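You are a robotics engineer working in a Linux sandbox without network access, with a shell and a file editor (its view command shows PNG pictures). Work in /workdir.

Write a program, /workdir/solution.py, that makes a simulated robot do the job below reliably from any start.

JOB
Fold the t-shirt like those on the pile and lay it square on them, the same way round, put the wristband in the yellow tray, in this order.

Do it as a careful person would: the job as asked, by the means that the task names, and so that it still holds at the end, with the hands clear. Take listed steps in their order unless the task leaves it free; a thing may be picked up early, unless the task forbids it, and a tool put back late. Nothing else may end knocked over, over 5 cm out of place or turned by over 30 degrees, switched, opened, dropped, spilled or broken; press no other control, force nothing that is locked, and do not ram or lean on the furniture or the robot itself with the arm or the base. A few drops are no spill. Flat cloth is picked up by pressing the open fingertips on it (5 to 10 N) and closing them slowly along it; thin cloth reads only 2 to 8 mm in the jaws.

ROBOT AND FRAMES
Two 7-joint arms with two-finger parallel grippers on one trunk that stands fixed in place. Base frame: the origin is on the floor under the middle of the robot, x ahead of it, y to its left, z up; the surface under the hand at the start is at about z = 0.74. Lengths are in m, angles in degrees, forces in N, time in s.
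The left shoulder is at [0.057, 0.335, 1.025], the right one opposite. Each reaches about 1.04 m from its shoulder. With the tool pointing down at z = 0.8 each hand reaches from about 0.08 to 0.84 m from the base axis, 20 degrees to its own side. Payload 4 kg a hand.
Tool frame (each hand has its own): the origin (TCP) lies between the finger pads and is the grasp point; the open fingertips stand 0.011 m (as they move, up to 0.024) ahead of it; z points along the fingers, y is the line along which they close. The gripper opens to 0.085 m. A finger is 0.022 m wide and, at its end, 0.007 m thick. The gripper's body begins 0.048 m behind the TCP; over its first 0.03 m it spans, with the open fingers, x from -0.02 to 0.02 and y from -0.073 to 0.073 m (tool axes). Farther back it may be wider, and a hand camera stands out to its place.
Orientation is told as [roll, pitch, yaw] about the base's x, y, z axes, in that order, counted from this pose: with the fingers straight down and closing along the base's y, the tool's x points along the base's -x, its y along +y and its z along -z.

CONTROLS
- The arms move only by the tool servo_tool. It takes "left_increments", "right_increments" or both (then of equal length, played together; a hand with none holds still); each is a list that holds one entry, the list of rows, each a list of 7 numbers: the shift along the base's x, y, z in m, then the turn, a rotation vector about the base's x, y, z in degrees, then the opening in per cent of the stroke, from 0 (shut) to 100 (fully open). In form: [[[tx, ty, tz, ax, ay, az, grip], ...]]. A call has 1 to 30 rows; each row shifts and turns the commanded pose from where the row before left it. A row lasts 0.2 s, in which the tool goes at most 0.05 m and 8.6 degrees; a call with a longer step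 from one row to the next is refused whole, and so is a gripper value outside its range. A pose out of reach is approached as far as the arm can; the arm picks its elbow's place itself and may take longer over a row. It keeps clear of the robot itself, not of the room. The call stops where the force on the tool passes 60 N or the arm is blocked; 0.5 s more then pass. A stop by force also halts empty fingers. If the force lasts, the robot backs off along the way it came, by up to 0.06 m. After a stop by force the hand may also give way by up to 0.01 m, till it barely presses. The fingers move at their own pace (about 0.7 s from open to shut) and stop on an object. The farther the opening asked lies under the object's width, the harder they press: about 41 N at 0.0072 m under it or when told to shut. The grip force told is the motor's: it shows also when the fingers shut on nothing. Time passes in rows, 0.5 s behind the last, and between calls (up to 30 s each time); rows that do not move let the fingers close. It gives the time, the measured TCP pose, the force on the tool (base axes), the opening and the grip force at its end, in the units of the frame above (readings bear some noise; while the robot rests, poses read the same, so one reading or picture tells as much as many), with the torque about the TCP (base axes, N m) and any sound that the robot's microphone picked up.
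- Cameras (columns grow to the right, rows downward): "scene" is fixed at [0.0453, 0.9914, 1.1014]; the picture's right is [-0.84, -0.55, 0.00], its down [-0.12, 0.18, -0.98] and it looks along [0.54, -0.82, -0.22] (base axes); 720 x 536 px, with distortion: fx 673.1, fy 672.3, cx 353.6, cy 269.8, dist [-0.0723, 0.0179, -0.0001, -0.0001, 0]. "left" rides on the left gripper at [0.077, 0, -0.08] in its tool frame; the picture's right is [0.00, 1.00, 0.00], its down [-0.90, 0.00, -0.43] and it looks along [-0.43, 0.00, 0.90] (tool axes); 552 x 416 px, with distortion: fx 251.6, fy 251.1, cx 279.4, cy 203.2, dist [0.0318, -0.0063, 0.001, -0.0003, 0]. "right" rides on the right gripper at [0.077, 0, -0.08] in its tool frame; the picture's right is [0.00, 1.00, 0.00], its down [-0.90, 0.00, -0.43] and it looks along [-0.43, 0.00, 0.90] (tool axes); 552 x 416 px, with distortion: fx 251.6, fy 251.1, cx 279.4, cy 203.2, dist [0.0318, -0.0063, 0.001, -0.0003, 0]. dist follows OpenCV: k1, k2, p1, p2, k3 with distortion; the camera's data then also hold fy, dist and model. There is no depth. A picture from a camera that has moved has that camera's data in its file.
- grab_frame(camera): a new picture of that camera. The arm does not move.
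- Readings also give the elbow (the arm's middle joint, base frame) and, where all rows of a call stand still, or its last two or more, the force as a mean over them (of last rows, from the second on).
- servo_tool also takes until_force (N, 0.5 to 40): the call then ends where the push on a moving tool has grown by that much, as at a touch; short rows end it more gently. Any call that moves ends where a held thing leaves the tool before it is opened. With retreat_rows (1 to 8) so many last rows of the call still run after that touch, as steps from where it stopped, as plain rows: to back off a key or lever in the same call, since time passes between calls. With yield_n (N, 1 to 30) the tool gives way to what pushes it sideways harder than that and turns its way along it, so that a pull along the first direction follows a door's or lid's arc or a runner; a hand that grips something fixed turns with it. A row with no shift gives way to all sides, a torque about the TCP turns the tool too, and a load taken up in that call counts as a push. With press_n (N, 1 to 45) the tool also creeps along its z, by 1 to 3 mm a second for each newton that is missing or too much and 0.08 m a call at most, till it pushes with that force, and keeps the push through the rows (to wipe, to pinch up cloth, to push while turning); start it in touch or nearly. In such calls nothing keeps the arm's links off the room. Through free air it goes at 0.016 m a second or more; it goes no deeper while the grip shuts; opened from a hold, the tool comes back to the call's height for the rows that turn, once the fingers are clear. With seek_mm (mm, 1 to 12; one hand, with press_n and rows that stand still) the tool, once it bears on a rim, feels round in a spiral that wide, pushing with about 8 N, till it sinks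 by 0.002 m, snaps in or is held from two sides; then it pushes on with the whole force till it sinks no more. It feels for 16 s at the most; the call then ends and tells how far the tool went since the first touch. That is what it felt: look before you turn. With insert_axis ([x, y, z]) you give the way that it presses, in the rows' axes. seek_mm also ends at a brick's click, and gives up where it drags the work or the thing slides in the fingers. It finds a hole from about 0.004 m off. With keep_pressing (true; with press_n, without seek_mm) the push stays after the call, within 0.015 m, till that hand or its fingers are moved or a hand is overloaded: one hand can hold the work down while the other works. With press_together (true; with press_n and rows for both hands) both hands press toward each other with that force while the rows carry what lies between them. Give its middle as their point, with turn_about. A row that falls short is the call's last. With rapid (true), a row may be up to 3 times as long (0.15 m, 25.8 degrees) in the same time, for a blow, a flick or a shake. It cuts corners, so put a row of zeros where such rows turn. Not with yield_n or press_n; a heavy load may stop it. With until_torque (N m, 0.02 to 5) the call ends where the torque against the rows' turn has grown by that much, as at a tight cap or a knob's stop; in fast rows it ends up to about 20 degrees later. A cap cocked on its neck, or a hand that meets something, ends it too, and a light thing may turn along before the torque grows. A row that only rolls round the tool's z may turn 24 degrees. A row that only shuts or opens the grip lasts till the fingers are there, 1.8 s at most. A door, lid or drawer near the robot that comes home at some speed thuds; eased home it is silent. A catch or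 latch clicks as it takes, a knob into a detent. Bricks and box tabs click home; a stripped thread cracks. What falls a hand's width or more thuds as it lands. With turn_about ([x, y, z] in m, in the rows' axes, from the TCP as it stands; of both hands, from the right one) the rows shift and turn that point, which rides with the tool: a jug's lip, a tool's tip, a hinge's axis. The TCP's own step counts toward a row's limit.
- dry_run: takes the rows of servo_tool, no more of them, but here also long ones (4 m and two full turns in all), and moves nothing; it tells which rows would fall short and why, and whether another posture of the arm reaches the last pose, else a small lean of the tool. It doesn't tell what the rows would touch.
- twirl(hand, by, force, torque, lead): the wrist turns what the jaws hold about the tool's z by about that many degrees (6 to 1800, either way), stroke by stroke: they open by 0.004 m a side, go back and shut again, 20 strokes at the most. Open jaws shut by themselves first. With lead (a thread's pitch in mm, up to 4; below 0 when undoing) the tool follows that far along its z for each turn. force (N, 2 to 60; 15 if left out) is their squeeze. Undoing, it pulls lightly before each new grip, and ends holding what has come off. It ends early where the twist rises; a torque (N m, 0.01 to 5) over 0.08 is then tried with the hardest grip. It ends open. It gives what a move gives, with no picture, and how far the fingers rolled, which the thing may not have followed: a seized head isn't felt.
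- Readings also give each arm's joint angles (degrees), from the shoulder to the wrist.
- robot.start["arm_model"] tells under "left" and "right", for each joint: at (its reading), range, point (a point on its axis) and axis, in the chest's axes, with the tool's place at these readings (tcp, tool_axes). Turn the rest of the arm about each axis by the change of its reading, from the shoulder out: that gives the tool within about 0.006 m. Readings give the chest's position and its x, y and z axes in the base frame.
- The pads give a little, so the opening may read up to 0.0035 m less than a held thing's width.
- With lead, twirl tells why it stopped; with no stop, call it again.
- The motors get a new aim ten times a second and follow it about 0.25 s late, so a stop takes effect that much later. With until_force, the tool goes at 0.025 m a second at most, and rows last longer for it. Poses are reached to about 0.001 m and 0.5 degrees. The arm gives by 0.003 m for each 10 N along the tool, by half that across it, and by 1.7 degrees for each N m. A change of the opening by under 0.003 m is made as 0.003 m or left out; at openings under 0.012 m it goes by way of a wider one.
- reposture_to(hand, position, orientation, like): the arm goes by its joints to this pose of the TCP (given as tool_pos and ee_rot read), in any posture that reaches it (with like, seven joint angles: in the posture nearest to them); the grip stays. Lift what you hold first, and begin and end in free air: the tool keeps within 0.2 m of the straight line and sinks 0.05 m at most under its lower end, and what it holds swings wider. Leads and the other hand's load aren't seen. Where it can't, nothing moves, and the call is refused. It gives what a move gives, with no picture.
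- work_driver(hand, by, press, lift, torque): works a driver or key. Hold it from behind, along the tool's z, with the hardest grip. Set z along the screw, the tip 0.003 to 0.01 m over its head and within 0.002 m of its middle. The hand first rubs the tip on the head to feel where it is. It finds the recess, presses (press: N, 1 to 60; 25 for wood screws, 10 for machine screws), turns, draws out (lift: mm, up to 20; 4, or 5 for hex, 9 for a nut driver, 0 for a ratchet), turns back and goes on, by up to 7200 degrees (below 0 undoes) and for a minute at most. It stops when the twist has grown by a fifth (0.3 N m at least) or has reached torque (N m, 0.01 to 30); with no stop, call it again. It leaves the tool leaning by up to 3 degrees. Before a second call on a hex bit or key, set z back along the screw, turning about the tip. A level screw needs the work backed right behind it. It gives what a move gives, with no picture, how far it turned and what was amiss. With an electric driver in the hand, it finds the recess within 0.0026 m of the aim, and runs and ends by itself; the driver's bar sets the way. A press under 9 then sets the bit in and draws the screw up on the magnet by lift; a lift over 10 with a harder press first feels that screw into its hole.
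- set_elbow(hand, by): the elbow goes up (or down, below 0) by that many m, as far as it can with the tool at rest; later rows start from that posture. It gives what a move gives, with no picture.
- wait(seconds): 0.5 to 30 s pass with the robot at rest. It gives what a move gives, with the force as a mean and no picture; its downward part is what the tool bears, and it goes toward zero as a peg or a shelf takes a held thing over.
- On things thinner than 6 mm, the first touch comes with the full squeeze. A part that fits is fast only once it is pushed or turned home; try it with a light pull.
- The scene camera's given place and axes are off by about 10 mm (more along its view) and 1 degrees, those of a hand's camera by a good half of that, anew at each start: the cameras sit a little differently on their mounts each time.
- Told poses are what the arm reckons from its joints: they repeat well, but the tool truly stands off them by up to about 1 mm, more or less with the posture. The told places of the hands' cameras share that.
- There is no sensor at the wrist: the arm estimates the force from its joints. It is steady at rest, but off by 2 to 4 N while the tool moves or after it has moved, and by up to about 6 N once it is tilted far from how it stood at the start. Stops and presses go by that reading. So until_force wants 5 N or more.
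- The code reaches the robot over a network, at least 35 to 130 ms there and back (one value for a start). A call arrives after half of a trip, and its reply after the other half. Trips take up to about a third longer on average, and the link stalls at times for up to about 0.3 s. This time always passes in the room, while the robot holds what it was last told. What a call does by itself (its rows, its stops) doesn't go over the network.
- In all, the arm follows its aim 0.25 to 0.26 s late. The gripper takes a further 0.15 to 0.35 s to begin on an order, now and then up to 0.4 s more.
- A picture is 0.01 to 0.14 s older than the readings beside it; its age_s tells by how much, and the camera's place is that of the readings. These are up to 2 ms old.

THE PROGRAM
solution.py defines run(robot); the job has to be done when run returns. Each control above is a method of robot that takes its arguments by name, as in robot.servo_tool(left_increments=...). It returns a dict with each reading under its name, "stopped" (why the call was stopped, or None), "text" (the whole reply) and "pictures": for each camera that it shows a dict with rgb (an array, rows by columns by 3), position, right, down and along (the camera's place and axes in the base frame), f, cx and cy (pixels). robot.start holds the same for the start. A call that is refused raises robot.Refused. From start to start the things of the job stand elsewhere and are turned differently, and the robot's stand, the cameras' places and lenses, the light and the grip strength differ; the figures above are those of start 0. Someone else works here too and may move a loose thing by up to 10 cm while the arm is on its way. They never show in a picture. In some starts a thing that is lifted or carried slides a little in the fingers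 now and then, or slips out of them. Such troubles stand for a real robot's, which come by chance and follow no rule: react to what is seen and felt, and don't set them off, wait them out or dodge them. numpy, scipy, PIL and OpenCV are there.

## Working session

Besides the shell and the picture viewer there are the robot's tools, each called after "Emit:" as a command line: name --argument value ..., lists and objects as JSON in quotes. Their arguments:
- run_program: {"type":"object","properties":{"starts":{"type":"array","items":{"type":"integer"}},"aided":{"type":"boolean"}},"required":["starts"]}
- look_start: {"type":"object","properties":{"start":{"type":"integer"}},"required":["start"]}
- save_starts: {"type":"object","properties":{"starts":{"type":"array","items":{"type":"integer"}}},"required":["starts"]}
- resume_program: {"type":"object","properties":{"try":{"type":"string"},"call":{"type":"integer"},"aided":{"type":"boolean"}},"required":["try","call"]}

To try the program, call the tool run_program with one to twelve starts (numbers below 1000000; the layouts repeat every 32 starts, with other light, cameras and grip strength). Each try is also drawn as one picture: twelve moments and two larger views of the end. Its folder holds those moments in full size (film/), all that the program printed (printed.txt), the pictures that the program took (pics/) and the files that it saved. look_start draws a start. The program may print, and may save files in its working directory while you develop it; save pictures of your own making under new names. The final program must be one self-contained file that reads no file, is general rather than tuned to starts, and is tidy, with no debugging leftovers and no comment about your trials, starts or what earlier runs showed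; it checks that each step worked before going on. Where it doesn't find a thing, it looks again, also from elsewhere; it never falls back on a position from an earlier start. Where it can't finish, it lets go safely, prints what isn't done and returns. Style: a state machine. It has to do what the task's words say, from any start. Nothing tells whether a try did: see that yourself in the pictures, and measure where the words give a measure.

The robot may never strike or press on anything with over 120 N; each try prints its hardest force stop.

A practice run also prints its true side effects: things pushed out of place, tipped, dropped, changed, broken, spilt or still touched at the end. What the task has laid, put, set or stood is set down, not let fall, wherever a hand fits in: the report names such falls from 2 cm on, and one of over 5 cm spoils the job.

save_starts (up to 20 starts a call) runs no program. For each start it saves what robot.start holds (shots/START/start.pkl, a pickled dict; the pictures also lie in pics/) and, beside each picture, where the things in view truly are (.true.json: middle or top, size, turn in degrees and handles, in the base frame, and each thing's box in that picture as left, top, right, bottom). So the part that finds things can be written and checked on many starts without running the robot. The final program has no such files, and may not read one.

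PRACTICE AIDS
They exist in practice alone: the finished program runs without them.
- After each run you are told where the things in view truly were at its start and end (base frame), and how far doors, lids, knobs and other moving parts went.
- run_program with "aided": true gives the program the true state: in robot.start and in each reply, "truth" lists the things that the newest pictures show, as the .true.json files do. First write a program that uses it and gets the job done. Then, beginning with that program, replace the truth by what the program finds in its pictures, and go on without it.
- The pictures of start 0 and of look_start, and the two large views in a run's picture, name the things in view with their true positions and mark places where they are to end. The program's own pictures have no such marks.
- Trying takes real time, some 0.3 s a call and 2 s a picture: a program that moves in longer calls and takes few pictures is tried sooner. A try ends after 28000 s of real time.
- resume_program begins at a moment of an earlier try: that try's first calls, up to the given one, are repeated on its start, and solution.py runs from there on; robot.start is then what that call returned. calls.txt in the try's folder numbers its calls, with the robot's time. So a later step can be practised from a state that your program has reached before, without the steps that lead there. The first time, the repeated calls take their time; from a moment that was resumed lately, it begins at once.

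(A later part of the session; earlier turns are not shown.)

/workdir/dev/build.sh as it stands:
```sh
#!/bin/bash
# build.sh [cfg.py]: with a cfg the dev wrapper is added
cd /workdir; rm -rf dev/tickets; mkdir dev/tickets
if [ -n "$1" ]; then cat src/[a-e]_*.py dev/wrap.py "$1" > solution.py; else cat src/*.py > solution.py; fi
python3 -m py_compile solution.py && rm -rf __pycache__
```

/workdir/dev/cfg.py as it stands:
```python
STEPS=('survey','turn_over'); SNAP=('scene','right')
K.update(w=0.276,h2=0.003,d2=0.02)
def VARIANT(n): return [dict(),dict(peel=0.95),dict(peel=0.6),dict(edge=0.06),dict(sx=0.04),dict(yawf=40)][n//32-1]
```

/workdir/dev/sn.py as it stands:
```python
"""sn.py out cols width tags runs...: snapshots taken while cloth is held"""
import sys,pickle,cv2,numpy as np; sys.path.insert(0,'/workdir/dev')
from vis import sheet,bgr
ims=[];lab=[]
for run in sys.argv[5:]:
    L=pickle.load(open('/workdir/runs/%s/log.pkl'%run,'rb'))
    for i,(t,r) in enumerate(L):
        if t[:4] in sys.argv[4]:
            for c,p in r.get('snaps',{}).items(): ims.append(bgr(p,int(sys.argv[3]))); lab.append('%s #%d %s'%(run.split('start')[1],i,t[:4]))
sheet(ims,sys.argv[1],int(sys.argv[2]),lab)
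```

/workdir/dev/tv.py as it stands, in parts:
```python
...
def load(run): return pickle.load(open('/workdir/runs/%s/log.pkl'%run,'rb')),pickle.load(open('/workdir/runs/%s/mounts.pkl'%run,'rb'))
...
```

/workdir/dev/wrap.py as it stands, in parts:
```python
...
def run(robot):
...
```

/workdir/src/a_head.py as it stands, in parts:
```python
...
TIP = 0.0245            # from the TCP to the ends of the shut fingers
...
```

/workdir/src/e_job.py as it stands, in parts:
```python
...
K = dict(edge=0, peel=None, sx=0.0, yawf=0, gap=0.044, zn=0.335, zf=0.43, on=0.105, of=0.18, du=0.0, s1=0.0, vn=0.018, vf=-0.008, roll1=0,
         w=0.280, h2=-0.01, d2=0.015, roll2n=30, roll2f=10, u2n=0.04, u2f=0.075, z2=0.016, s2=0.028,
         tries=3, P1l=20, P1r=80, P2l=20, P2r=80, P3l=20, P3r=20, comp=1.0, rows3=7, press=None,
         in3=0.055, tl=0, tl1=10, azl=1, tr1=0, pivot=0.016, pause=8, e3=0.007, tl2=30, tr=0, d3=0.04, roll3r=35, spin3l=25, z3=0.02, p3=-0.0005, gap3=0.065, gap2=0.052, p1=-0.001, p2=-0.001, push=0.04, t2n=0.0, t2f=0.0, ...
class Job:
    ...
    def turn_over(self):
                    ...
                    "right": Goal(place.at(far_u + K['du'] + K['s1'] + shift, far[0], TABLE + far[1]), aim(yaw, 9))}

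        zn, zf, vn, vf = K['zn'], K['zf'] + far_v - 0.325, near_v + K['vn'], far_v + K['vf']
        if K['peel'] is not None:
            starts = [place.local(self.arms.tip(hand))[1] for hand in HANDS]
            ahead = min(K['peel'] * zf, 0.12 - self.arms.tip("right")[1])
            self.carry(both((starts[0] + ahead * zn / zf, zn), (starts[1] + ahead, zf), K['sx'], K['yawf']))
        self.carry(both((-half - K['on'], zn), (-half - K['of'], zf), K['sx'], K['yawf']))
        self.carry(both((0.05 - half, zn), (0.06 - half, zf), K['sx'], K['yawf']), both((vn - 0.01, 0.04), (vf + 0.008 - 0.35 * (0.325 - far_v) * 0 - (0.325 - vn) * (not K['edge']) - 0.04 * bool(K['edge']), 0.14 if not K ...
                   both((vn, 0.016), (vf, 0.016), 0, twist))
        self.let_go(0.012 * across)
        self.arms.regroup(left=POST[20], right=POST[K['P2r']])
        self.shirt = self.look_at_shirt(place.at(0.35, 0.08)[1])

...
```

```bash
cd /workdir; python3 - <<'E'
p='src/e_job.py'; s=open(p).read()
s=s.replace("(vf + 0.008 - 0.35 * (0.325 - far_v) * 0 - (0.325 - vn) * (not K['edge']) - 0.04 * bool(K['edge']), 0.14 if not K['edge'] else 0.1)","(vn, 0.14) if not K['edge'] else (vn - 0.01, 0.09)")
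open(p,'w').write(s)
E
dev/build.sh dev/cfg.py; for v in peel=0.95 peel=0.6 edge=0.06 sx=0.04 yawf=40; do echo $v; python3 dev/ksim.py $v 6 13; done; python3 - <<'E'
import pickle,numpy as np
L=pickle.load(open('/workdir/dev/layouts.pkl','rb'))
for n in range(32): l=L[n]; print(n,np.round(l['hem'],3),round(l['yaw'],1),np.round(l['pile'],3),round(l['pile_yaw'],1),np.round(l['band'],2))
E
```

```text
peel=0.95
 6 t 56 surv 0.31 c-w lim 18r6 j6 71 | turn 0.03 w-u lim 8l6 j6 34
13 t 57 surv 0.24 c-w lim 18r6 j6 73 | turn 0.03 w-u lim 8l6 j6 33
peel=0.6
 6 t 54 surv 0.31 c-w lim 18r6 j6 71 | turn 0.03 w-u lim 9l6 j6 33
13 t 53 surv 0.24 c-w lim 18r6 j6 73 | turn 0.03 w-u lim 9l6 j6 32
edge=0.06
 6 t 51 surv 0.31 c-w lim 18r6 j6 71 | turn 0.02 f-u lim 10l6 j6 32
13 t 50 surv 0.24 c-w lim 18r6 j6 73 | turn 0.02 w-u lim 9l6 j6 31
sx=0.04
 6 t 51 surv 0.31 c-w lim 18r6 j6 71 | turn 0.05 w-u lim 13l6 j6 33
13 t 50 surv 0.24 c-w lim 18r6 j6 73 | turn 0.04 w-u lim 12l6 j6 32
yawf=40
 6 t 51 surv 0.31 c-w lim 18r6 j6 71 | turn 0.04 w-u lim 10l6 j6 33
13 t 50 surv 0.24 c-w lim 18r6 j6 73 | turn 0.04 w-u lim 9l6 j6 32
0 [0.233 0.021] -0.1 [ 0.427 -0.516] 1.0 [0.67 0.46]
1 [0.183 0.021] -0.1 [ 0.377 -0.516] 1.0 [0.69 0.49]
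2 [0.211 0.013] 1.6 [ 0.375 -0.57 ] 1 [0.46 0.43]
3 [0.283 0.021] -0.1 [ 0.477 -0.516] 1.0 [0.63 0.59]
4 [0.193 0.17 ] -2.3 [ 0.429 -0.406] 3.0 [0.47 0.57]
5 [0.202 0.054] -0.7 [ 0.377 -0.516] 1.0 [0.72 0.49]
6 [ 0.283 -0.029] -0.1 [ 0.477 -0.568] 3.0 [0.68 0.44]
7 [0.183 0.021] -0.1 [ 0.377 -0.516] 1.0 [0.65 0.57]
8 [0.183 0.021] -0.1 [ 0.373 -0.467] 1.0 [0.59 0.4 ]
9 [0.244 0.222] -1.9 [ 0.427 -0.366] 1.0 [0.62 0.58]
10 [0.206 0.147] 0.4 [ 0.375 -0.42 ] 1 [0.59 0.58]
11 [0.233 0.142] 2.1 [ 0.427 -0.416] 1.0 [0.68 0.65]
12 [0.233 0.171] -0.1 [ 0.426 -0.344] 1.0 [0.62 0.71]
13 [0.305 0.082] -2.5 [ 0.476 -0.484] 3.0 [0.66 0.44]
14 [0.183 0.021] -0.1 [ 0.375 -0.52 ] 1 [0.62 0.51]
15 [0.241 0.168] -2.1 [ 0.427 -0.416] 1.0 [0.65 0.54]
16 [0.183 0.021] -0.1 [ 0.375 -0.502] 1.0 [0.42 0.47]
17 [0.199 0.131] -2.6 [ 0.42  -0.442] 1.0 [0.69 0.6 ]
18 [0.183 0.071] -0.1 [ 0.377 -0.466] 1.0 [0.52 0.48]
19 [0.183 0.071] -0.1 [ 0.377 -0.466] 1.0 [0.49 0.47]
20 [0.185 0.098] 0.8 [ 0.37 -0.45] 1.0 [0.47 0.49]
21 [ 0.233 -0.029] -0.1 [ 0.425 -0.57 ] 1 [0.62 0.42]
22 [0.233 0.071] -0.1 [ 0.427 -0.466] 1.0 [0.58 0.48]
23 [0.183 0.021] -0.1 [ 0.377 -0.516] 1.0 [0.51 0.5 ]
24 [0.233 0.071] -0.1 [ 0.426 -0.479] 3.0 [0.56 0.47]
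25 [0.173 0.192] 2.2 [ 0.377 -0.366] 1.0 [0.71 0.6 ]
26 [0.23  0.128] 1.3 [ 0.423 -0.452] 1.0 [0.68 0.62]
27 [0.183 0.071] -0.1 [ 0.369 -0.451] 1.0 [0.67 0.53]
28 [0.207 0.075] -1.3 [ 0.377 -0.516] 1.0 [0.68 0.46]
29 [0.221 0.196] -1.0 [ 0.425 -0.42 ] 1 [0.63 0.68]
30 [ 0.233 -0.029] -0.1 [ 0.423 -0.58 ] 1.0 [0.63 0.41]
31 [0.283 0.071] -0.1 [ 0.475 -0.449] 3.0 [0.66 0.44]
```

Emit:
run_program --starts '[38,70,102,134,166,198,45,77,109,141,173,205]'

```text
start 38: the program ran to its end; ended at 71 s after 40 calls; force stops 0; side effects: none; picture: runs/019_start38/film.png
truly, at the start (base frame, m): blue antistatic t-shirt middle [0.65, -0.03, 0.742], its own corners (two of the hem, then the upper outer ends) [[0.283, -0.279, 0.742], [0.283, 0.219, 0.741], [0.833, 0.332, 0.742], [0.832, -0.392, 0.741]], the middle of its top edge [0.963, -0.03, 0.742], 100% lying open; wristband middle [0.684, 0.442, 0.75], turned 74.0 degrees; yellow tray top [0.745, -0.51, 0.744], turned -90.0 degrees
truly, at the end (base frame, m): blue antistatic t-shirt middle [0.633, -0.047, 0.744], its own corners (two of the hem, then the upper outer ends) [[0.282, 0.143, 0.757], [0.272, -0.102, 0.731], [0.826, -0.03, 0.741], [0.821, 0.248, 0.757]], the middle of its top edge [0.908, -0.109, 0.759], 73% lying open; wristband middle [0.684, 0.442, 0.75], turned 74.0 degrees; yellow tray top [0.745, -0.51, 0.744], turned -90.0 degrees
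turn [ 0.261 -0.089] -1.2 hem 0.007 L [0.249 0.247] R [-0.124 -0.145]

start 70: the program ran to its end; ended at 78 s after 46 calls; force stops 0; side effects: none; picture: runs/019_start70/film.png
truly, at the start (base frame, m): blue antistatic t-shirt middle [0.65, -0.03, 0.742], its own corners (two of the hem, then the upper outer ends) [[0.283, -0.279, 0.742], [0.283, 0.219, 0.741], [0.833, 0.332, 0.742], [0.832, -0.392, 0.741]], the middle of its top edge [0.963, -0.03, 0.742], 100% lying open; wristband middle [0.684, 0.442, 0.75], turned 74.0 degrees; yellow tray top [0.745, -0.51, 0.744], turned -90.0 degrees
truly, at the end (base frame, m): blue antistatic t-shirt middle [0.634, -0.054, 0.744], its own corners (two of the hem, then the upper outer ends) [[0.285, 0.134, 0.75], [0.274, -0.107, 0.733], [0.829, -0.051, 0.741], [0.815, 0.237, 0.75]], the middle of its top edge [0.903, -0.113, 0.741], 73% lying open; wristband middle [0.684, 0.442, 0.75], turned 74.0 degrees; yellow tray top [0.745, -0.51, 0.744], turned -90.0 degrees
turn [ 0.247 -0.09 ] -2.1 hem 0.021 L [0.249 0.254] R [-0.125 -0.153]

start 102: the program ran to its end; ended at 75 s after 43 calls; force stops 0; side effects: none; picture: runs/019_start102/film.png
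truly, at the start (base frame, m): blue antistatic t-shirt middle [0.65, -0.03, 0.742], its own corners (two of the hem, then the upper outer ends) [[0.283, -0.279, 0.742], [0.283, 0.219, 0.741], [0.833, 0.332, 0.742], [0.832, -0.392, 0.741]], the middle of its top edge [0.963, -0.03, 0.742], 100% lying open; wristband middle [0.684, 0.442, 0.75], turned 74.0 degrees; yellow tray top [0.745, -0.51, 0.744], turned -90.0 degrees
truly, at the end (base frame, m): blue antistatic t-shirt middle [0.632, -0.072, 0.744], its own corners (two of the hem, then the upper outer ends) [[0.288, 0.112, 0.752], [0.269, -0.127, 0.729], [0.82, -0.049, 0.741], [0.822, 0.221, 0.761]], the middle of its top edge [0.909, -0.14, 0.762], 73% lying open; wristband middle [0.684, 0.442, 0.75], turned 74.0 degrees; yellow tray top [0.745, -0.51, 0.744], turned -90.0 degrees
turn [ 0.259 -0.111] -2.3 hem 0.010 L [0.25  0.256] R [-0.128 -0.14 ]

start 134: the program ran to its end; ended at 72 s after 40 calls; force stops 0; side effects: none; picture: runs/019_start134/film.png
truly, at the start (base frame, m): blue antistatic t-shirt middle [0.65, -0.03, 0.742], its own corners (two of the hem, then the upper outer ends) [[0.283, -0.279, 0.742], [0.283, 0.219, 0.741], [0.833, 0.332, 0.742], [0.832, -0.392, 0.741]], the middle of its top edge [0.963, -0.03, 0.742], 100% lying open; wristband middle [0.684, 0.442, 0.75], turned 74.0 degrees; yellow tray top [0.745, -0.51, 0.744], turned -90.0 degrees; folded blue t-shirt middle [0.477, -0.568, 0.769], turned -87.0 degrees
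truly, at the end (base frame, m): blue antistatic t-shirt middle [0.647, -0.059, 0.744], its own corners (two of the hem, then the upper outer ends) [[0.292, 0.146, 0.758], [0.281, -0.13, 0.741], [0.841, -0.051, 0.741], [0.873, 0.151, 0.75]], the middle of its top edge [0.946, -0.109, 0.742], 75% lying open; wristband middle [0.684, 0.442, 0.75], turned 74.0 degrees; yellow tray top [0.745, -0.51, 0.744], turned -90.0 degrees
turn [ 0.27  -0.086] -2.0 hem 0.008 L [0.249 0.246] R [-0.142 -0.148]

start 166: the program ran to its end; ended at 75 s after 40 calls; force stops 0; side effects: none; picture: runs/019_start166/film.png
truly, at the start (base frame, m): blue antistatic t-shirt middle [0.65, -0.03, 0.742], its own corners (two of the hem, then the upper outer ends) [[0.283, -0.279, 0.742], [0.283, 0.219, 0.741], [0.833, 0.332, 0.742], [0.832, -0.392, 0.741]], the middle of its top edge [0.963, -0.03, 0.742], 100% lying open; wristband middle [0.684, 0.442, 0.75], turned 74.0 degrees; yellow tray top [0.745, -0.51, 0.744], turned -90.0 degrees
truly, at the end (base frame, m): blue antistatic t-shirt middle [0.64, -0.043, 0.745], its own corners (two of the hem, then the upper outer ends) [[0.284, 0.131, 0.75], [0.282, -0.099, 0.741], [0.834, -0.003, 0.741], [0.816, 0.222, 0.765]], the middle of its top edge [0.909, -0.109, 0.759], 68% lying open; wristband middle [0.684, 0.442, 0.75], turned 74.0 degrees; yellow tray top [0.745, -0.51, 0.744], turned -90.0 degrees
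turn [ 0.27  -0.091] -1.3 hem 0.006 L [0.247 0.249] R [-0.115 -0.126]

start 198: the program ran to its end; ended at 70 s after 40 calls; force stops 0; side effects: none; picture: runs/019_start198/film.png
truly, at the start (base frame, m): blue antistatic t-shirt middle [0.65, -0.03, 0.742], its own corners (two of the hem, then the upper outer ends) [[0.283, -0.279, 0.742], [0.283, 0.219, 0.741], [0.833, 0.332, 0.742], [0.832, -0.392, 0.741]], the middle of its top edge [0.963, -0.03, 0.742], 100% lying open; wristband middle [0.684, 0.442, 0.75], turned 74.0 degrees; yellow tray top [0.745, -0.51, 0.744], turned -90.0 degrees; folded blue t-shirt middle [0.477, -0.568, 0.769], turned -87.0 degrees; folded blue t-shirt middle [0.493, -0.572, 0.749], turned -89.0 degrees; yellow tray middle [0.745, -0.51, 0.752], turned -90.0 degrees
truly, at the end (base frame, m): blue antistatic t-shirt middle [0.64, -0.063, 0.744], its own corners (two of the hem, then the upper outer ends) [[0.29, 0.134, 0.759], [0.272, -0.145, 0.734], [0.823, -0.035, 0.741], [0.821, 0.222, 0.755]], the middle of its top edge [0.943, -0.116, 0.742], 75% lying open; wristband middle [0.684, 0.442, 0.75], turned 74.0 degrees; yellow tray top [0.745, -0.51, 0.744], turned -90.0 degrees
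turn [ 0.261 -0.102] -1.8 hem 0.013 L [0.249 0.249] R [-0.138 -0.134]

start 45: the program ran to its end; ended at 68 s after 40 calls; force stops 0; side effects: none; picture: runs/019_start45/film.png
truly, at the start (base frame, m): blue antistatic t-shirt middle [0.675, 0.065, 0.742], its own corners (two of the hem, then the upper outer ends) [[0.297, -0.167, 0.742], [0.32, 0.33, 0.742], [0.873, 0.418, 0.742], [0.841, -0.304, 0.741]], the middle of its top edge [0.984, 0.052, 0.742], 100% lying open; wristband middle [0.66, 0.443, 0.75], turned -77.0 degrees; yellow tray top [0.745, -0.46, 0.744], turned -90.0 degrees; folded blue t-shirt middle [0.476, -0.484, 0.769], turned -87.0 degrees
truly, at the end (base frame, m): blue antistatic t-shirt middle [0.644, -0.069, 0.744], its own corners (two of the hem, then the upper outer ends) [[0.297, 0.117, 0.755], [0.278, -0.124, 0.74], [0.835, -0.053, 0.741], [0.826, 0.225, 0.765]], the middle of its top edge [0.923, -0.133, 0.762], 73% lying open; wristband middle [0.66, 0.443, 0.75], turned -77.0 degrees; yellow tray top [0.745, -0.46, 0.744], turned -90.0 degrees
turn [ 0.269 -0.109] -1.9 hem 0.007 L [0.249 0.25 ] R [-0.124 -0.145]

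start 77: the program ran to its end; ended at 77 s after 49 calls; force stops 0; side effects: none; picture: runs/019_start77/film.png
truly, at the start (base frame, m): blue antistatic t-shirt middle [0.675, 0.065, 0.742], its own corners (two of the hem, then the upper outer ends) [[0.297, -0.167, 0.742], [0.32, 0.33, 0.742], [0.873, 0.418, 0.742], [0.841, -0.304, 0.741]], the middle of its top edge [0.984, 0.052, 0.742], 100% lying open; wristband middle [0.66, 0.443, 0.75], turned -77.0 degrees; yellow tray top [0.745, -0.46, 0.744], turned -90.0 degrees; folded blue t-shirt middle [0.476, -0.484, 0.769], turned -87.0 degrees; folded blue t-shirt middle [0.493, -0.488, 0.749], turned -90.0 degrees; yellow tray middle [0.745, -0.46, 0.752], turned -90.0 degrees
truly, at the end (base frame, m): blue antistatic t-shirt middle [0.647, -0.069, 0.744], its own corners (two of the hem, then the upper outer ends) [[0.295, 0.12, 0.756], [0.283, -0.121, 0.741], [0.843, -0.057, 0.741], [0.832, 0.229, 0.758]], the middle of its top edge [0.911, -0.134, 0.742], 73% lying open; wristband middle [0.66, 0.443, 0.75], turned -77.0 degrees; yellow tray top [0.745, -0.46, 0.744], turned -90.0 degrees
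turn [ 0.26  -0.108] -1.8 hem 0.020 L [0.249 0.256] R [-0.124 -0.146]

start 109: the program ran to its end; ended at 74 s after 43 calls; force stops 0; side effects: none; picture: runs/019_start109/film.png
truly, at the start (base frame, m): blue antistatic t-shirt middle [0.675, 0.065, 0.742], its own corners (two of the hem, then the upper outer ends) [[0.297, -0.167, 0.742], [0.32, 0.33, 0.742], [0.873, 0.418, 0.742], [0.841, -0.304, 0.741]], the middle of its top edge [0.984, 0.052, 0.742], 100% lying open; wristband middle [0.66, 0.443, 0.75], turned -77.0 degrees; yellow tray top [0.745, -0.46, 0.744], turned -90.0 degrees; folded blue t-shirt middle [0.476, -0.484, 0.769], turned -87.0 degrees; folded blue t-shirt middle [0.493, -0.488, 0.749], turned -90.0 degrees; yellow tray middle [0.745, -0.46, 0.752], turned -90.0 degrees
truly, at the end (base frame, m): blue antistatic t-shirt middle [0.642, -0.068, 0.744], its own corners (two of the hem, then the upper outer ends) [[0.289, 0.135, 0.755], [0.278, -0.124, 0.74], [0.838, -0.061, 0.741], [0.827, 0.221, 0.759]], the middle of its top edge [0.889, -0.132, 0.742], 72% lying open; wristband middle [0.66, 0.443, 0.75], turned -77.0 degrees; yellow tray top [0.745, -0.46, 0.744], turned -90.0 degrees
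turn [ 0.247 -0.105] -1.6 hem 0.024 L [0.25  0.253] R [-0.124 -0.152]

start 141: the program ran to its end; ended at 69 s after 40 calls; force stops 0; side effects: none; picture: runs/019_start141/film.png
truly, at the start (base frame, m): blue antistatic t-shirt middle [0.675, 0.065, 0.742], its own corners (two of the hem, then the upper outer ends) [[0.297, -0.167, 0.742], [0.32, 0.33, 0.742], [0.873, 0.418, 0.742], [0.841, -0.304, 0.741]], the middle of its top edge [0.984, 0.052, 0.742], 100% lying open; wristband middle [0.66, 0.443, 0.75], turned -77.0 degrees; yellow tray top [0.745, -0.46, 0.744], turned -90.0 degrees; folded blue t-shirt middle [0.476, -0.484, 0.769], turned -87.0 degrees; folded blue t-shirt middle [0.493, -0.488, 0.749], turned -90.0 degrees; yellow tray middle [0.745, -0.46, 0.752], turned -90.0 degrees
truly, at the end (base frame, m): blue antistatic t-shirt middle [0.656, -0.071, 0.744], its own corners (two of the hem, then the upper outer ends) [[0.301, 0.146, 0.755], [0.289, -0.139, 0.742], [0.849, -0.069, 0.741], [0.884, 0.133, 0.747]], the middle of its top edge [0.955, -0.122, 0.742], 75% lying open; wristband middle [0.66, 0.443, 0.75], turned -77.0 degrees; yellow tray top [0.745, -0.46, 0.744], turned -90.0 degrees
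turn [ 0.274 -0.094] -2.4 hem 0.014 L [0.25  0.244] R [-0.143 -0.152]

start 173: the program ran to its end; ended at 71 s after 40 calls; force stops 0; side effects: none; picture: runs/019_start173/film.png
truly, at the start (base frame, m): blue antistatic t-shirt middle [0.675, 0.065, 0.742], its own corners (two of the hem, then the upper outer ends) [[0.297, -0.167, 0.742], [0.32, 0.33, 0.742], [0.873, 0.418, 0.742], [0.841, -0.304, 0.741]], the middle of its top edge [0.984, 0.052, 0.742], 100% lying open; wristband middle [0.66, 0.443, 0.75], turned -77.0 degrees; yellow tray top [0.745, -0.46, 0.744], turned -90.0 degrees
truly, at the end (base frame, m): blue antistatic t-shirt middle [0.652, -0.061, 0.745], its own corners (two of the hem, then the upper outer ends) [[0.296, 0.112, 0.751], [0.296, -0.111, 0.742], [0.854, -0.042, 0.741], [0.826, 0.218, 0.779]], the middle of its top edge [0.914, -0.125, 0.759], 69% lying open; wristband middle [0.66, 0.443, 0.75], turned -77.0 degrees; yellow tray top [0.745, -0.46, 0.744], turned -90.0 degrees
turn [ 0.274 -0.111] -0.3 hem 0.012 L [0.249 0.251] R [-0.117 -0.145]

start 205: the program ran to its end; ended at 68 s after 40 calls; force stops 0; side effects: none; picture: runs/019_start205/film.png
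truly, at the start (base frame, m): blue antistatic t-shirt middle [0.675, 0.065, 0.742], its own corners (two of the hem, then the upper outer ends) [[0.297, -0.167, 0.742], [0.32, 0.33, 0.742], [0.873, 0.418, 0.742], [0.841, -0.304, 0.741]], the middle of its top edge [0.984, 0.052, 0.742], 100% lying open; wristband middle [0.66, 0.443, 0.75], turned -77.0 degrees; yellow tray top [0.745, -0.46, 0.744], turned -90.0 degrees; folded blue t-shirt middle [0.476, -0.484, 0.769], turned -87.0 degrees; folded blue t-shirt middle [0.493, -0.488, 0.749], turned -90.0 degrees; yellow tray middle [0.745, -0.46, 0.752], turned -90.0 degrees
truly, at the end (base frame, m): blue antistatic t-shirt middle [0.636, -0.067, 0.746], its own corners (two of the hem, then the upper outer ends) [[0.294, 0.131, 0.757], [0.273, -0.119, 0.736], [0.833, -0.051, 0.741], [0.833, 0.219, 0.757]], the middle of its top edge [0.892, -0.107, 0.742], 70% lying open; wristband middle [0.66, 0.443, 0.75], turned -77.0 degrees; yellow tray top [0.745, -0.46, 0.744], turned -90.0 degrees
turn [ 0.228 -0.099] -2.7 hem 0.043 L [0.25  0.247] R [-0.125 -0.138]
```

```bash
cd /workdir; python3 - <<'E'
import subprocess,cv2,numpy as np
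for i,g in enumerate(([38,70,102,134,166,198],[45,77,109,141,173,205])):
    subprocess.run(['python3','dev/tv.py','view/t%d.png'%i,'turn_over']+['019_start%d'%n for n in g])
im=np.vstack([cv2.imread('view/t%d.png'%i) for i in (0,1)]); cv2.imwrite('view/a.png',cv2.resize(im,None,fx=.8,fy=.8,interpolation=cv2.INTER_AREA))
E
python3 dev/sn.py view/b.png 8 240 turn 019_start38 019_start134 019_start141 019_start198
```

```text
(no output)
```

View /workdir/view/a.png

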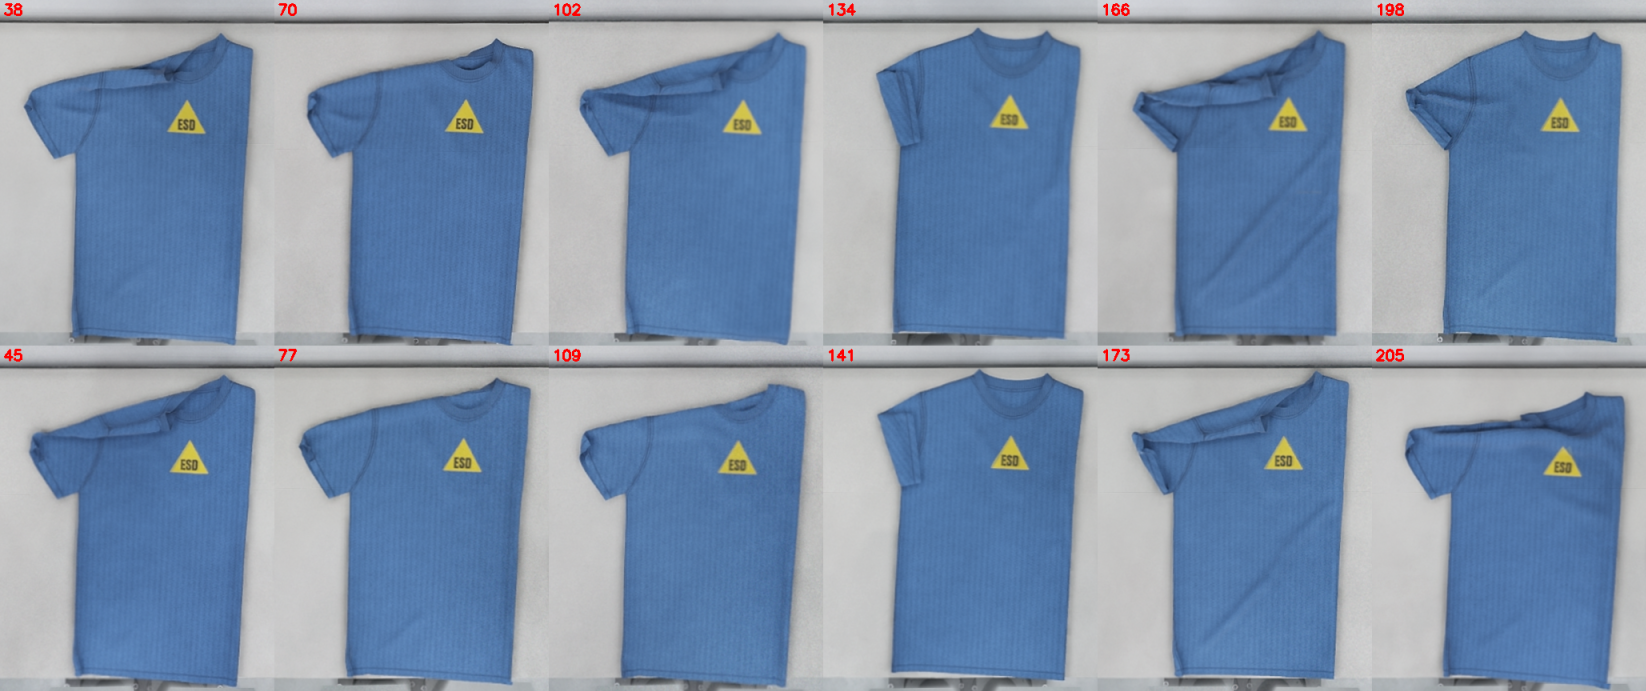

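View /workdir/view/b.png

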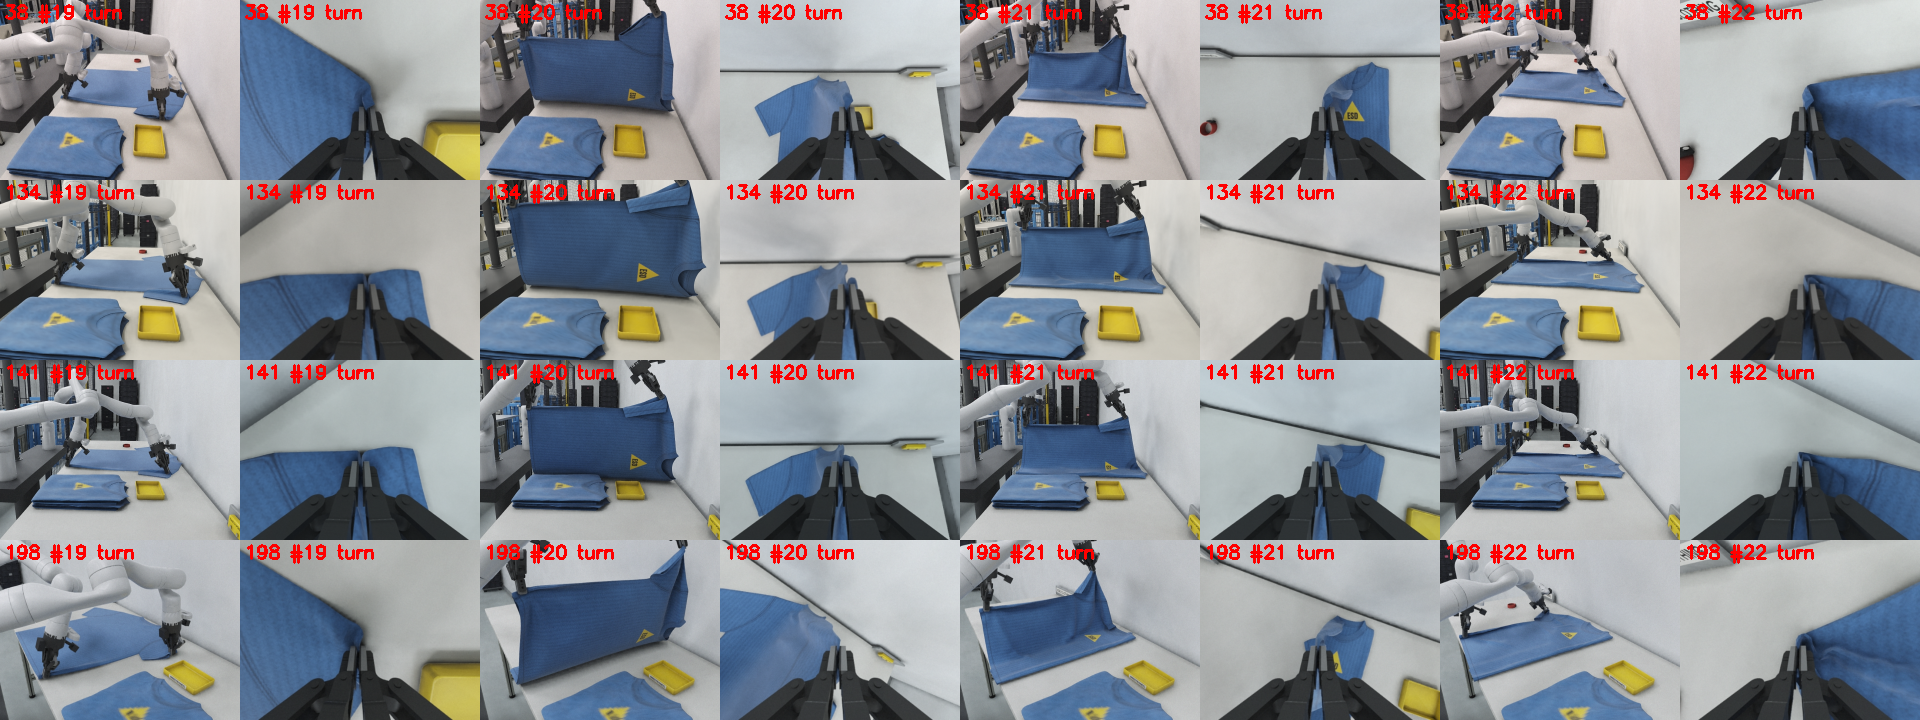

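```bash
cd /workdir
cat dev/hm.py; python3 dev/hm.py view/a.png scan_strip 018_start0 018_start30 018_start8 018_start3 017_start8 017_start0
```

```text
"""hm.py out tag runs...: height maps by plane sweep"""
import sys,pickle; sys.path.insert(0,'/workdir/dev')
exec(''.join(open('/workdir/src/'+f).read() for f in('a_head.py','b_sight.py','c_measure.py')))
def hmap(run,tag):
    L=pickle.load(open('/workdir/runs/%s/log.pkl'%run,'rb')); M=pickle.load(open('/workdir/runs/%s/mounts.pkl'%run,'rb'))
    pics=[p for t,r in L if t==tag for c,p in r.get('pictures',{}).items()]
    if not pics: return None
    pile=tag=='scan_pile'; st=pickle.load(open('/workdir/runs/%s/state_%s.pkl'%(run,tag),'rb')); f=st['pile' if pile else 'shirt'][2]['frame'][2]; F=Frame(f['origin'],f['yaw'])
    res=0.0015; us=np.arange(0.39 if pile else 0.72,-0.03,-res); vs=np.arange(0.18,-0.18,-res); U,V=np.meshgrid(us,vs,indexing='ij')
    XY=F.origin+np.stack([U,V],-1)@F.axes; z0=0.779 if pile else 0.74; zs=z0+np.arange(-0.012 if pile else -0.004,0.056 if pile else 0.04,0.002)
    views=[View('right',p) for p in pics]; G=[]
    for v in views:
        g=np.log(v.picture['rgb'].astype('f4').sum(2)+20); G.append((cv2.GaussianBlur(g,(0,0),0.7)-cv2.GaussianBlur(g,(0,0),4),cv2.erode(v.free.astype('f4'),np.ones((15,15)),borderValue=0),v.picture['rgb'].astype('f4')))
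    C=[]
    for z in zs:
        P=np.dstack([XY,np.full(U.shape,z)]); S=0;S2=0;N=0
        for v,(g,fr,_) in zip(views,G):
            a,b=v.project(P,M['right']); w=cv2.remap(fr,a,b,cv2.INTER_LINEAR); x=cv2.remap(g,a,b,cv2.INTER_LINEAR); x=x/np.sqrt(cv2.GaussianBlur(x*x,(0,0),4)+1e-5)
            S=S+w*x; S2=S2+w*x*x; N=N+w
        C.append(cv2.GaussianBlur(((S*S-S2)/np.maximum(N*(N-1),1)).astype('f4'),(0,0),4))
    C=np.array(C); H=zs[C.argmax(0)]; H=cv2.medianBlur(H.astype('f4'),5); H=cv2.GaussianBlur(H,(0,0),1.5)
    P=np.dstack([XY,H]); acc=0;tot=1e-9
    for v,(g,fr,rgb) in zip(views,G):
        a,b=v.project(P,M['right']); pl,_=v.pose(M['right']); w=cv2.remap(fr,a,b,cv2.INTER_LINEAR)*((pl[2]-H)/np.linalg.norm(P-pl,axis=2))**12; acc=acc+w[...,None]*cv2.remap(rgb,a,b,cv2.INTER_LINEAR); tot=tot+w
    rgb=acc/tot[...,None]; cloth=ndimage.binary_fill_holes((rgb[...,2]-rgb[...,0])/(rgb[...,2]+rgb[...,0]+1)>0.125)
    im=cv2.applyColorMap(np.clip((H-z0)/(0.05 if pile else 0.025)*255,0,255).astype('u1'),cv2.COLORMAP_TURBO); im[~cloth]=255
    pic=np.clip(rgb[...,::-1]*120/np.median(rgb[cloth].mean(1)),0,255).astype('u1')
    if pile:
        for x in(im,pic): cv2.rectangle(x,(int((.18-.143)/res),int((.39-.365)/res)),(int((.18+.143)/res),int((.39+.007)/res)),(0,0,255),1)
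    h=(H-z0)[ndimage.binary_erosion(cloth,iterations=8)]*1000; print(run,tag,'height mm p10/50/90/99',np.percentile(h,[10,50,90,99]).round(0))
    cv2.putText(pic,run.split('start')[1],(4,18),0,0.6,(0,0,255),2)
    return np.vstack([pic,im]) if pile else im
if __name__=='__main__':
    rows=[np.hstack([x for x in(hmap(r,tag) for r in sys.argv[3:]) if x is not None]) for tag in sys.argv[2].split(',')]
    w=max(r.shape[1] for r in rows); cv2.imwrite(sys.argv[1],np.vstack([np.pad(r,((0,0),(0,w-r.shape[1]),(0,0))) for r in rows]))
018_start0 scan_strip height mm p10/50/90/99 [ 6. 11. 19. 24.]
018_start30 scan_strip height mm p10/50/90/99 [ 4.  8. 14. 20.]
018_start8 scan_strip height mm p10/50/90/99 [ 5. 10. 16. 33.]
018_start3 scan_strip height mm p10/50/90/99 [ 6. 11. 18. 22.]
017_start8 scan_strip height mm p10/50/90/99 [ 4.  8. 16. 33.]
017_start0 scan_strip height mm p10/50/90/99 [ 6. 10. 18. 22.]
```

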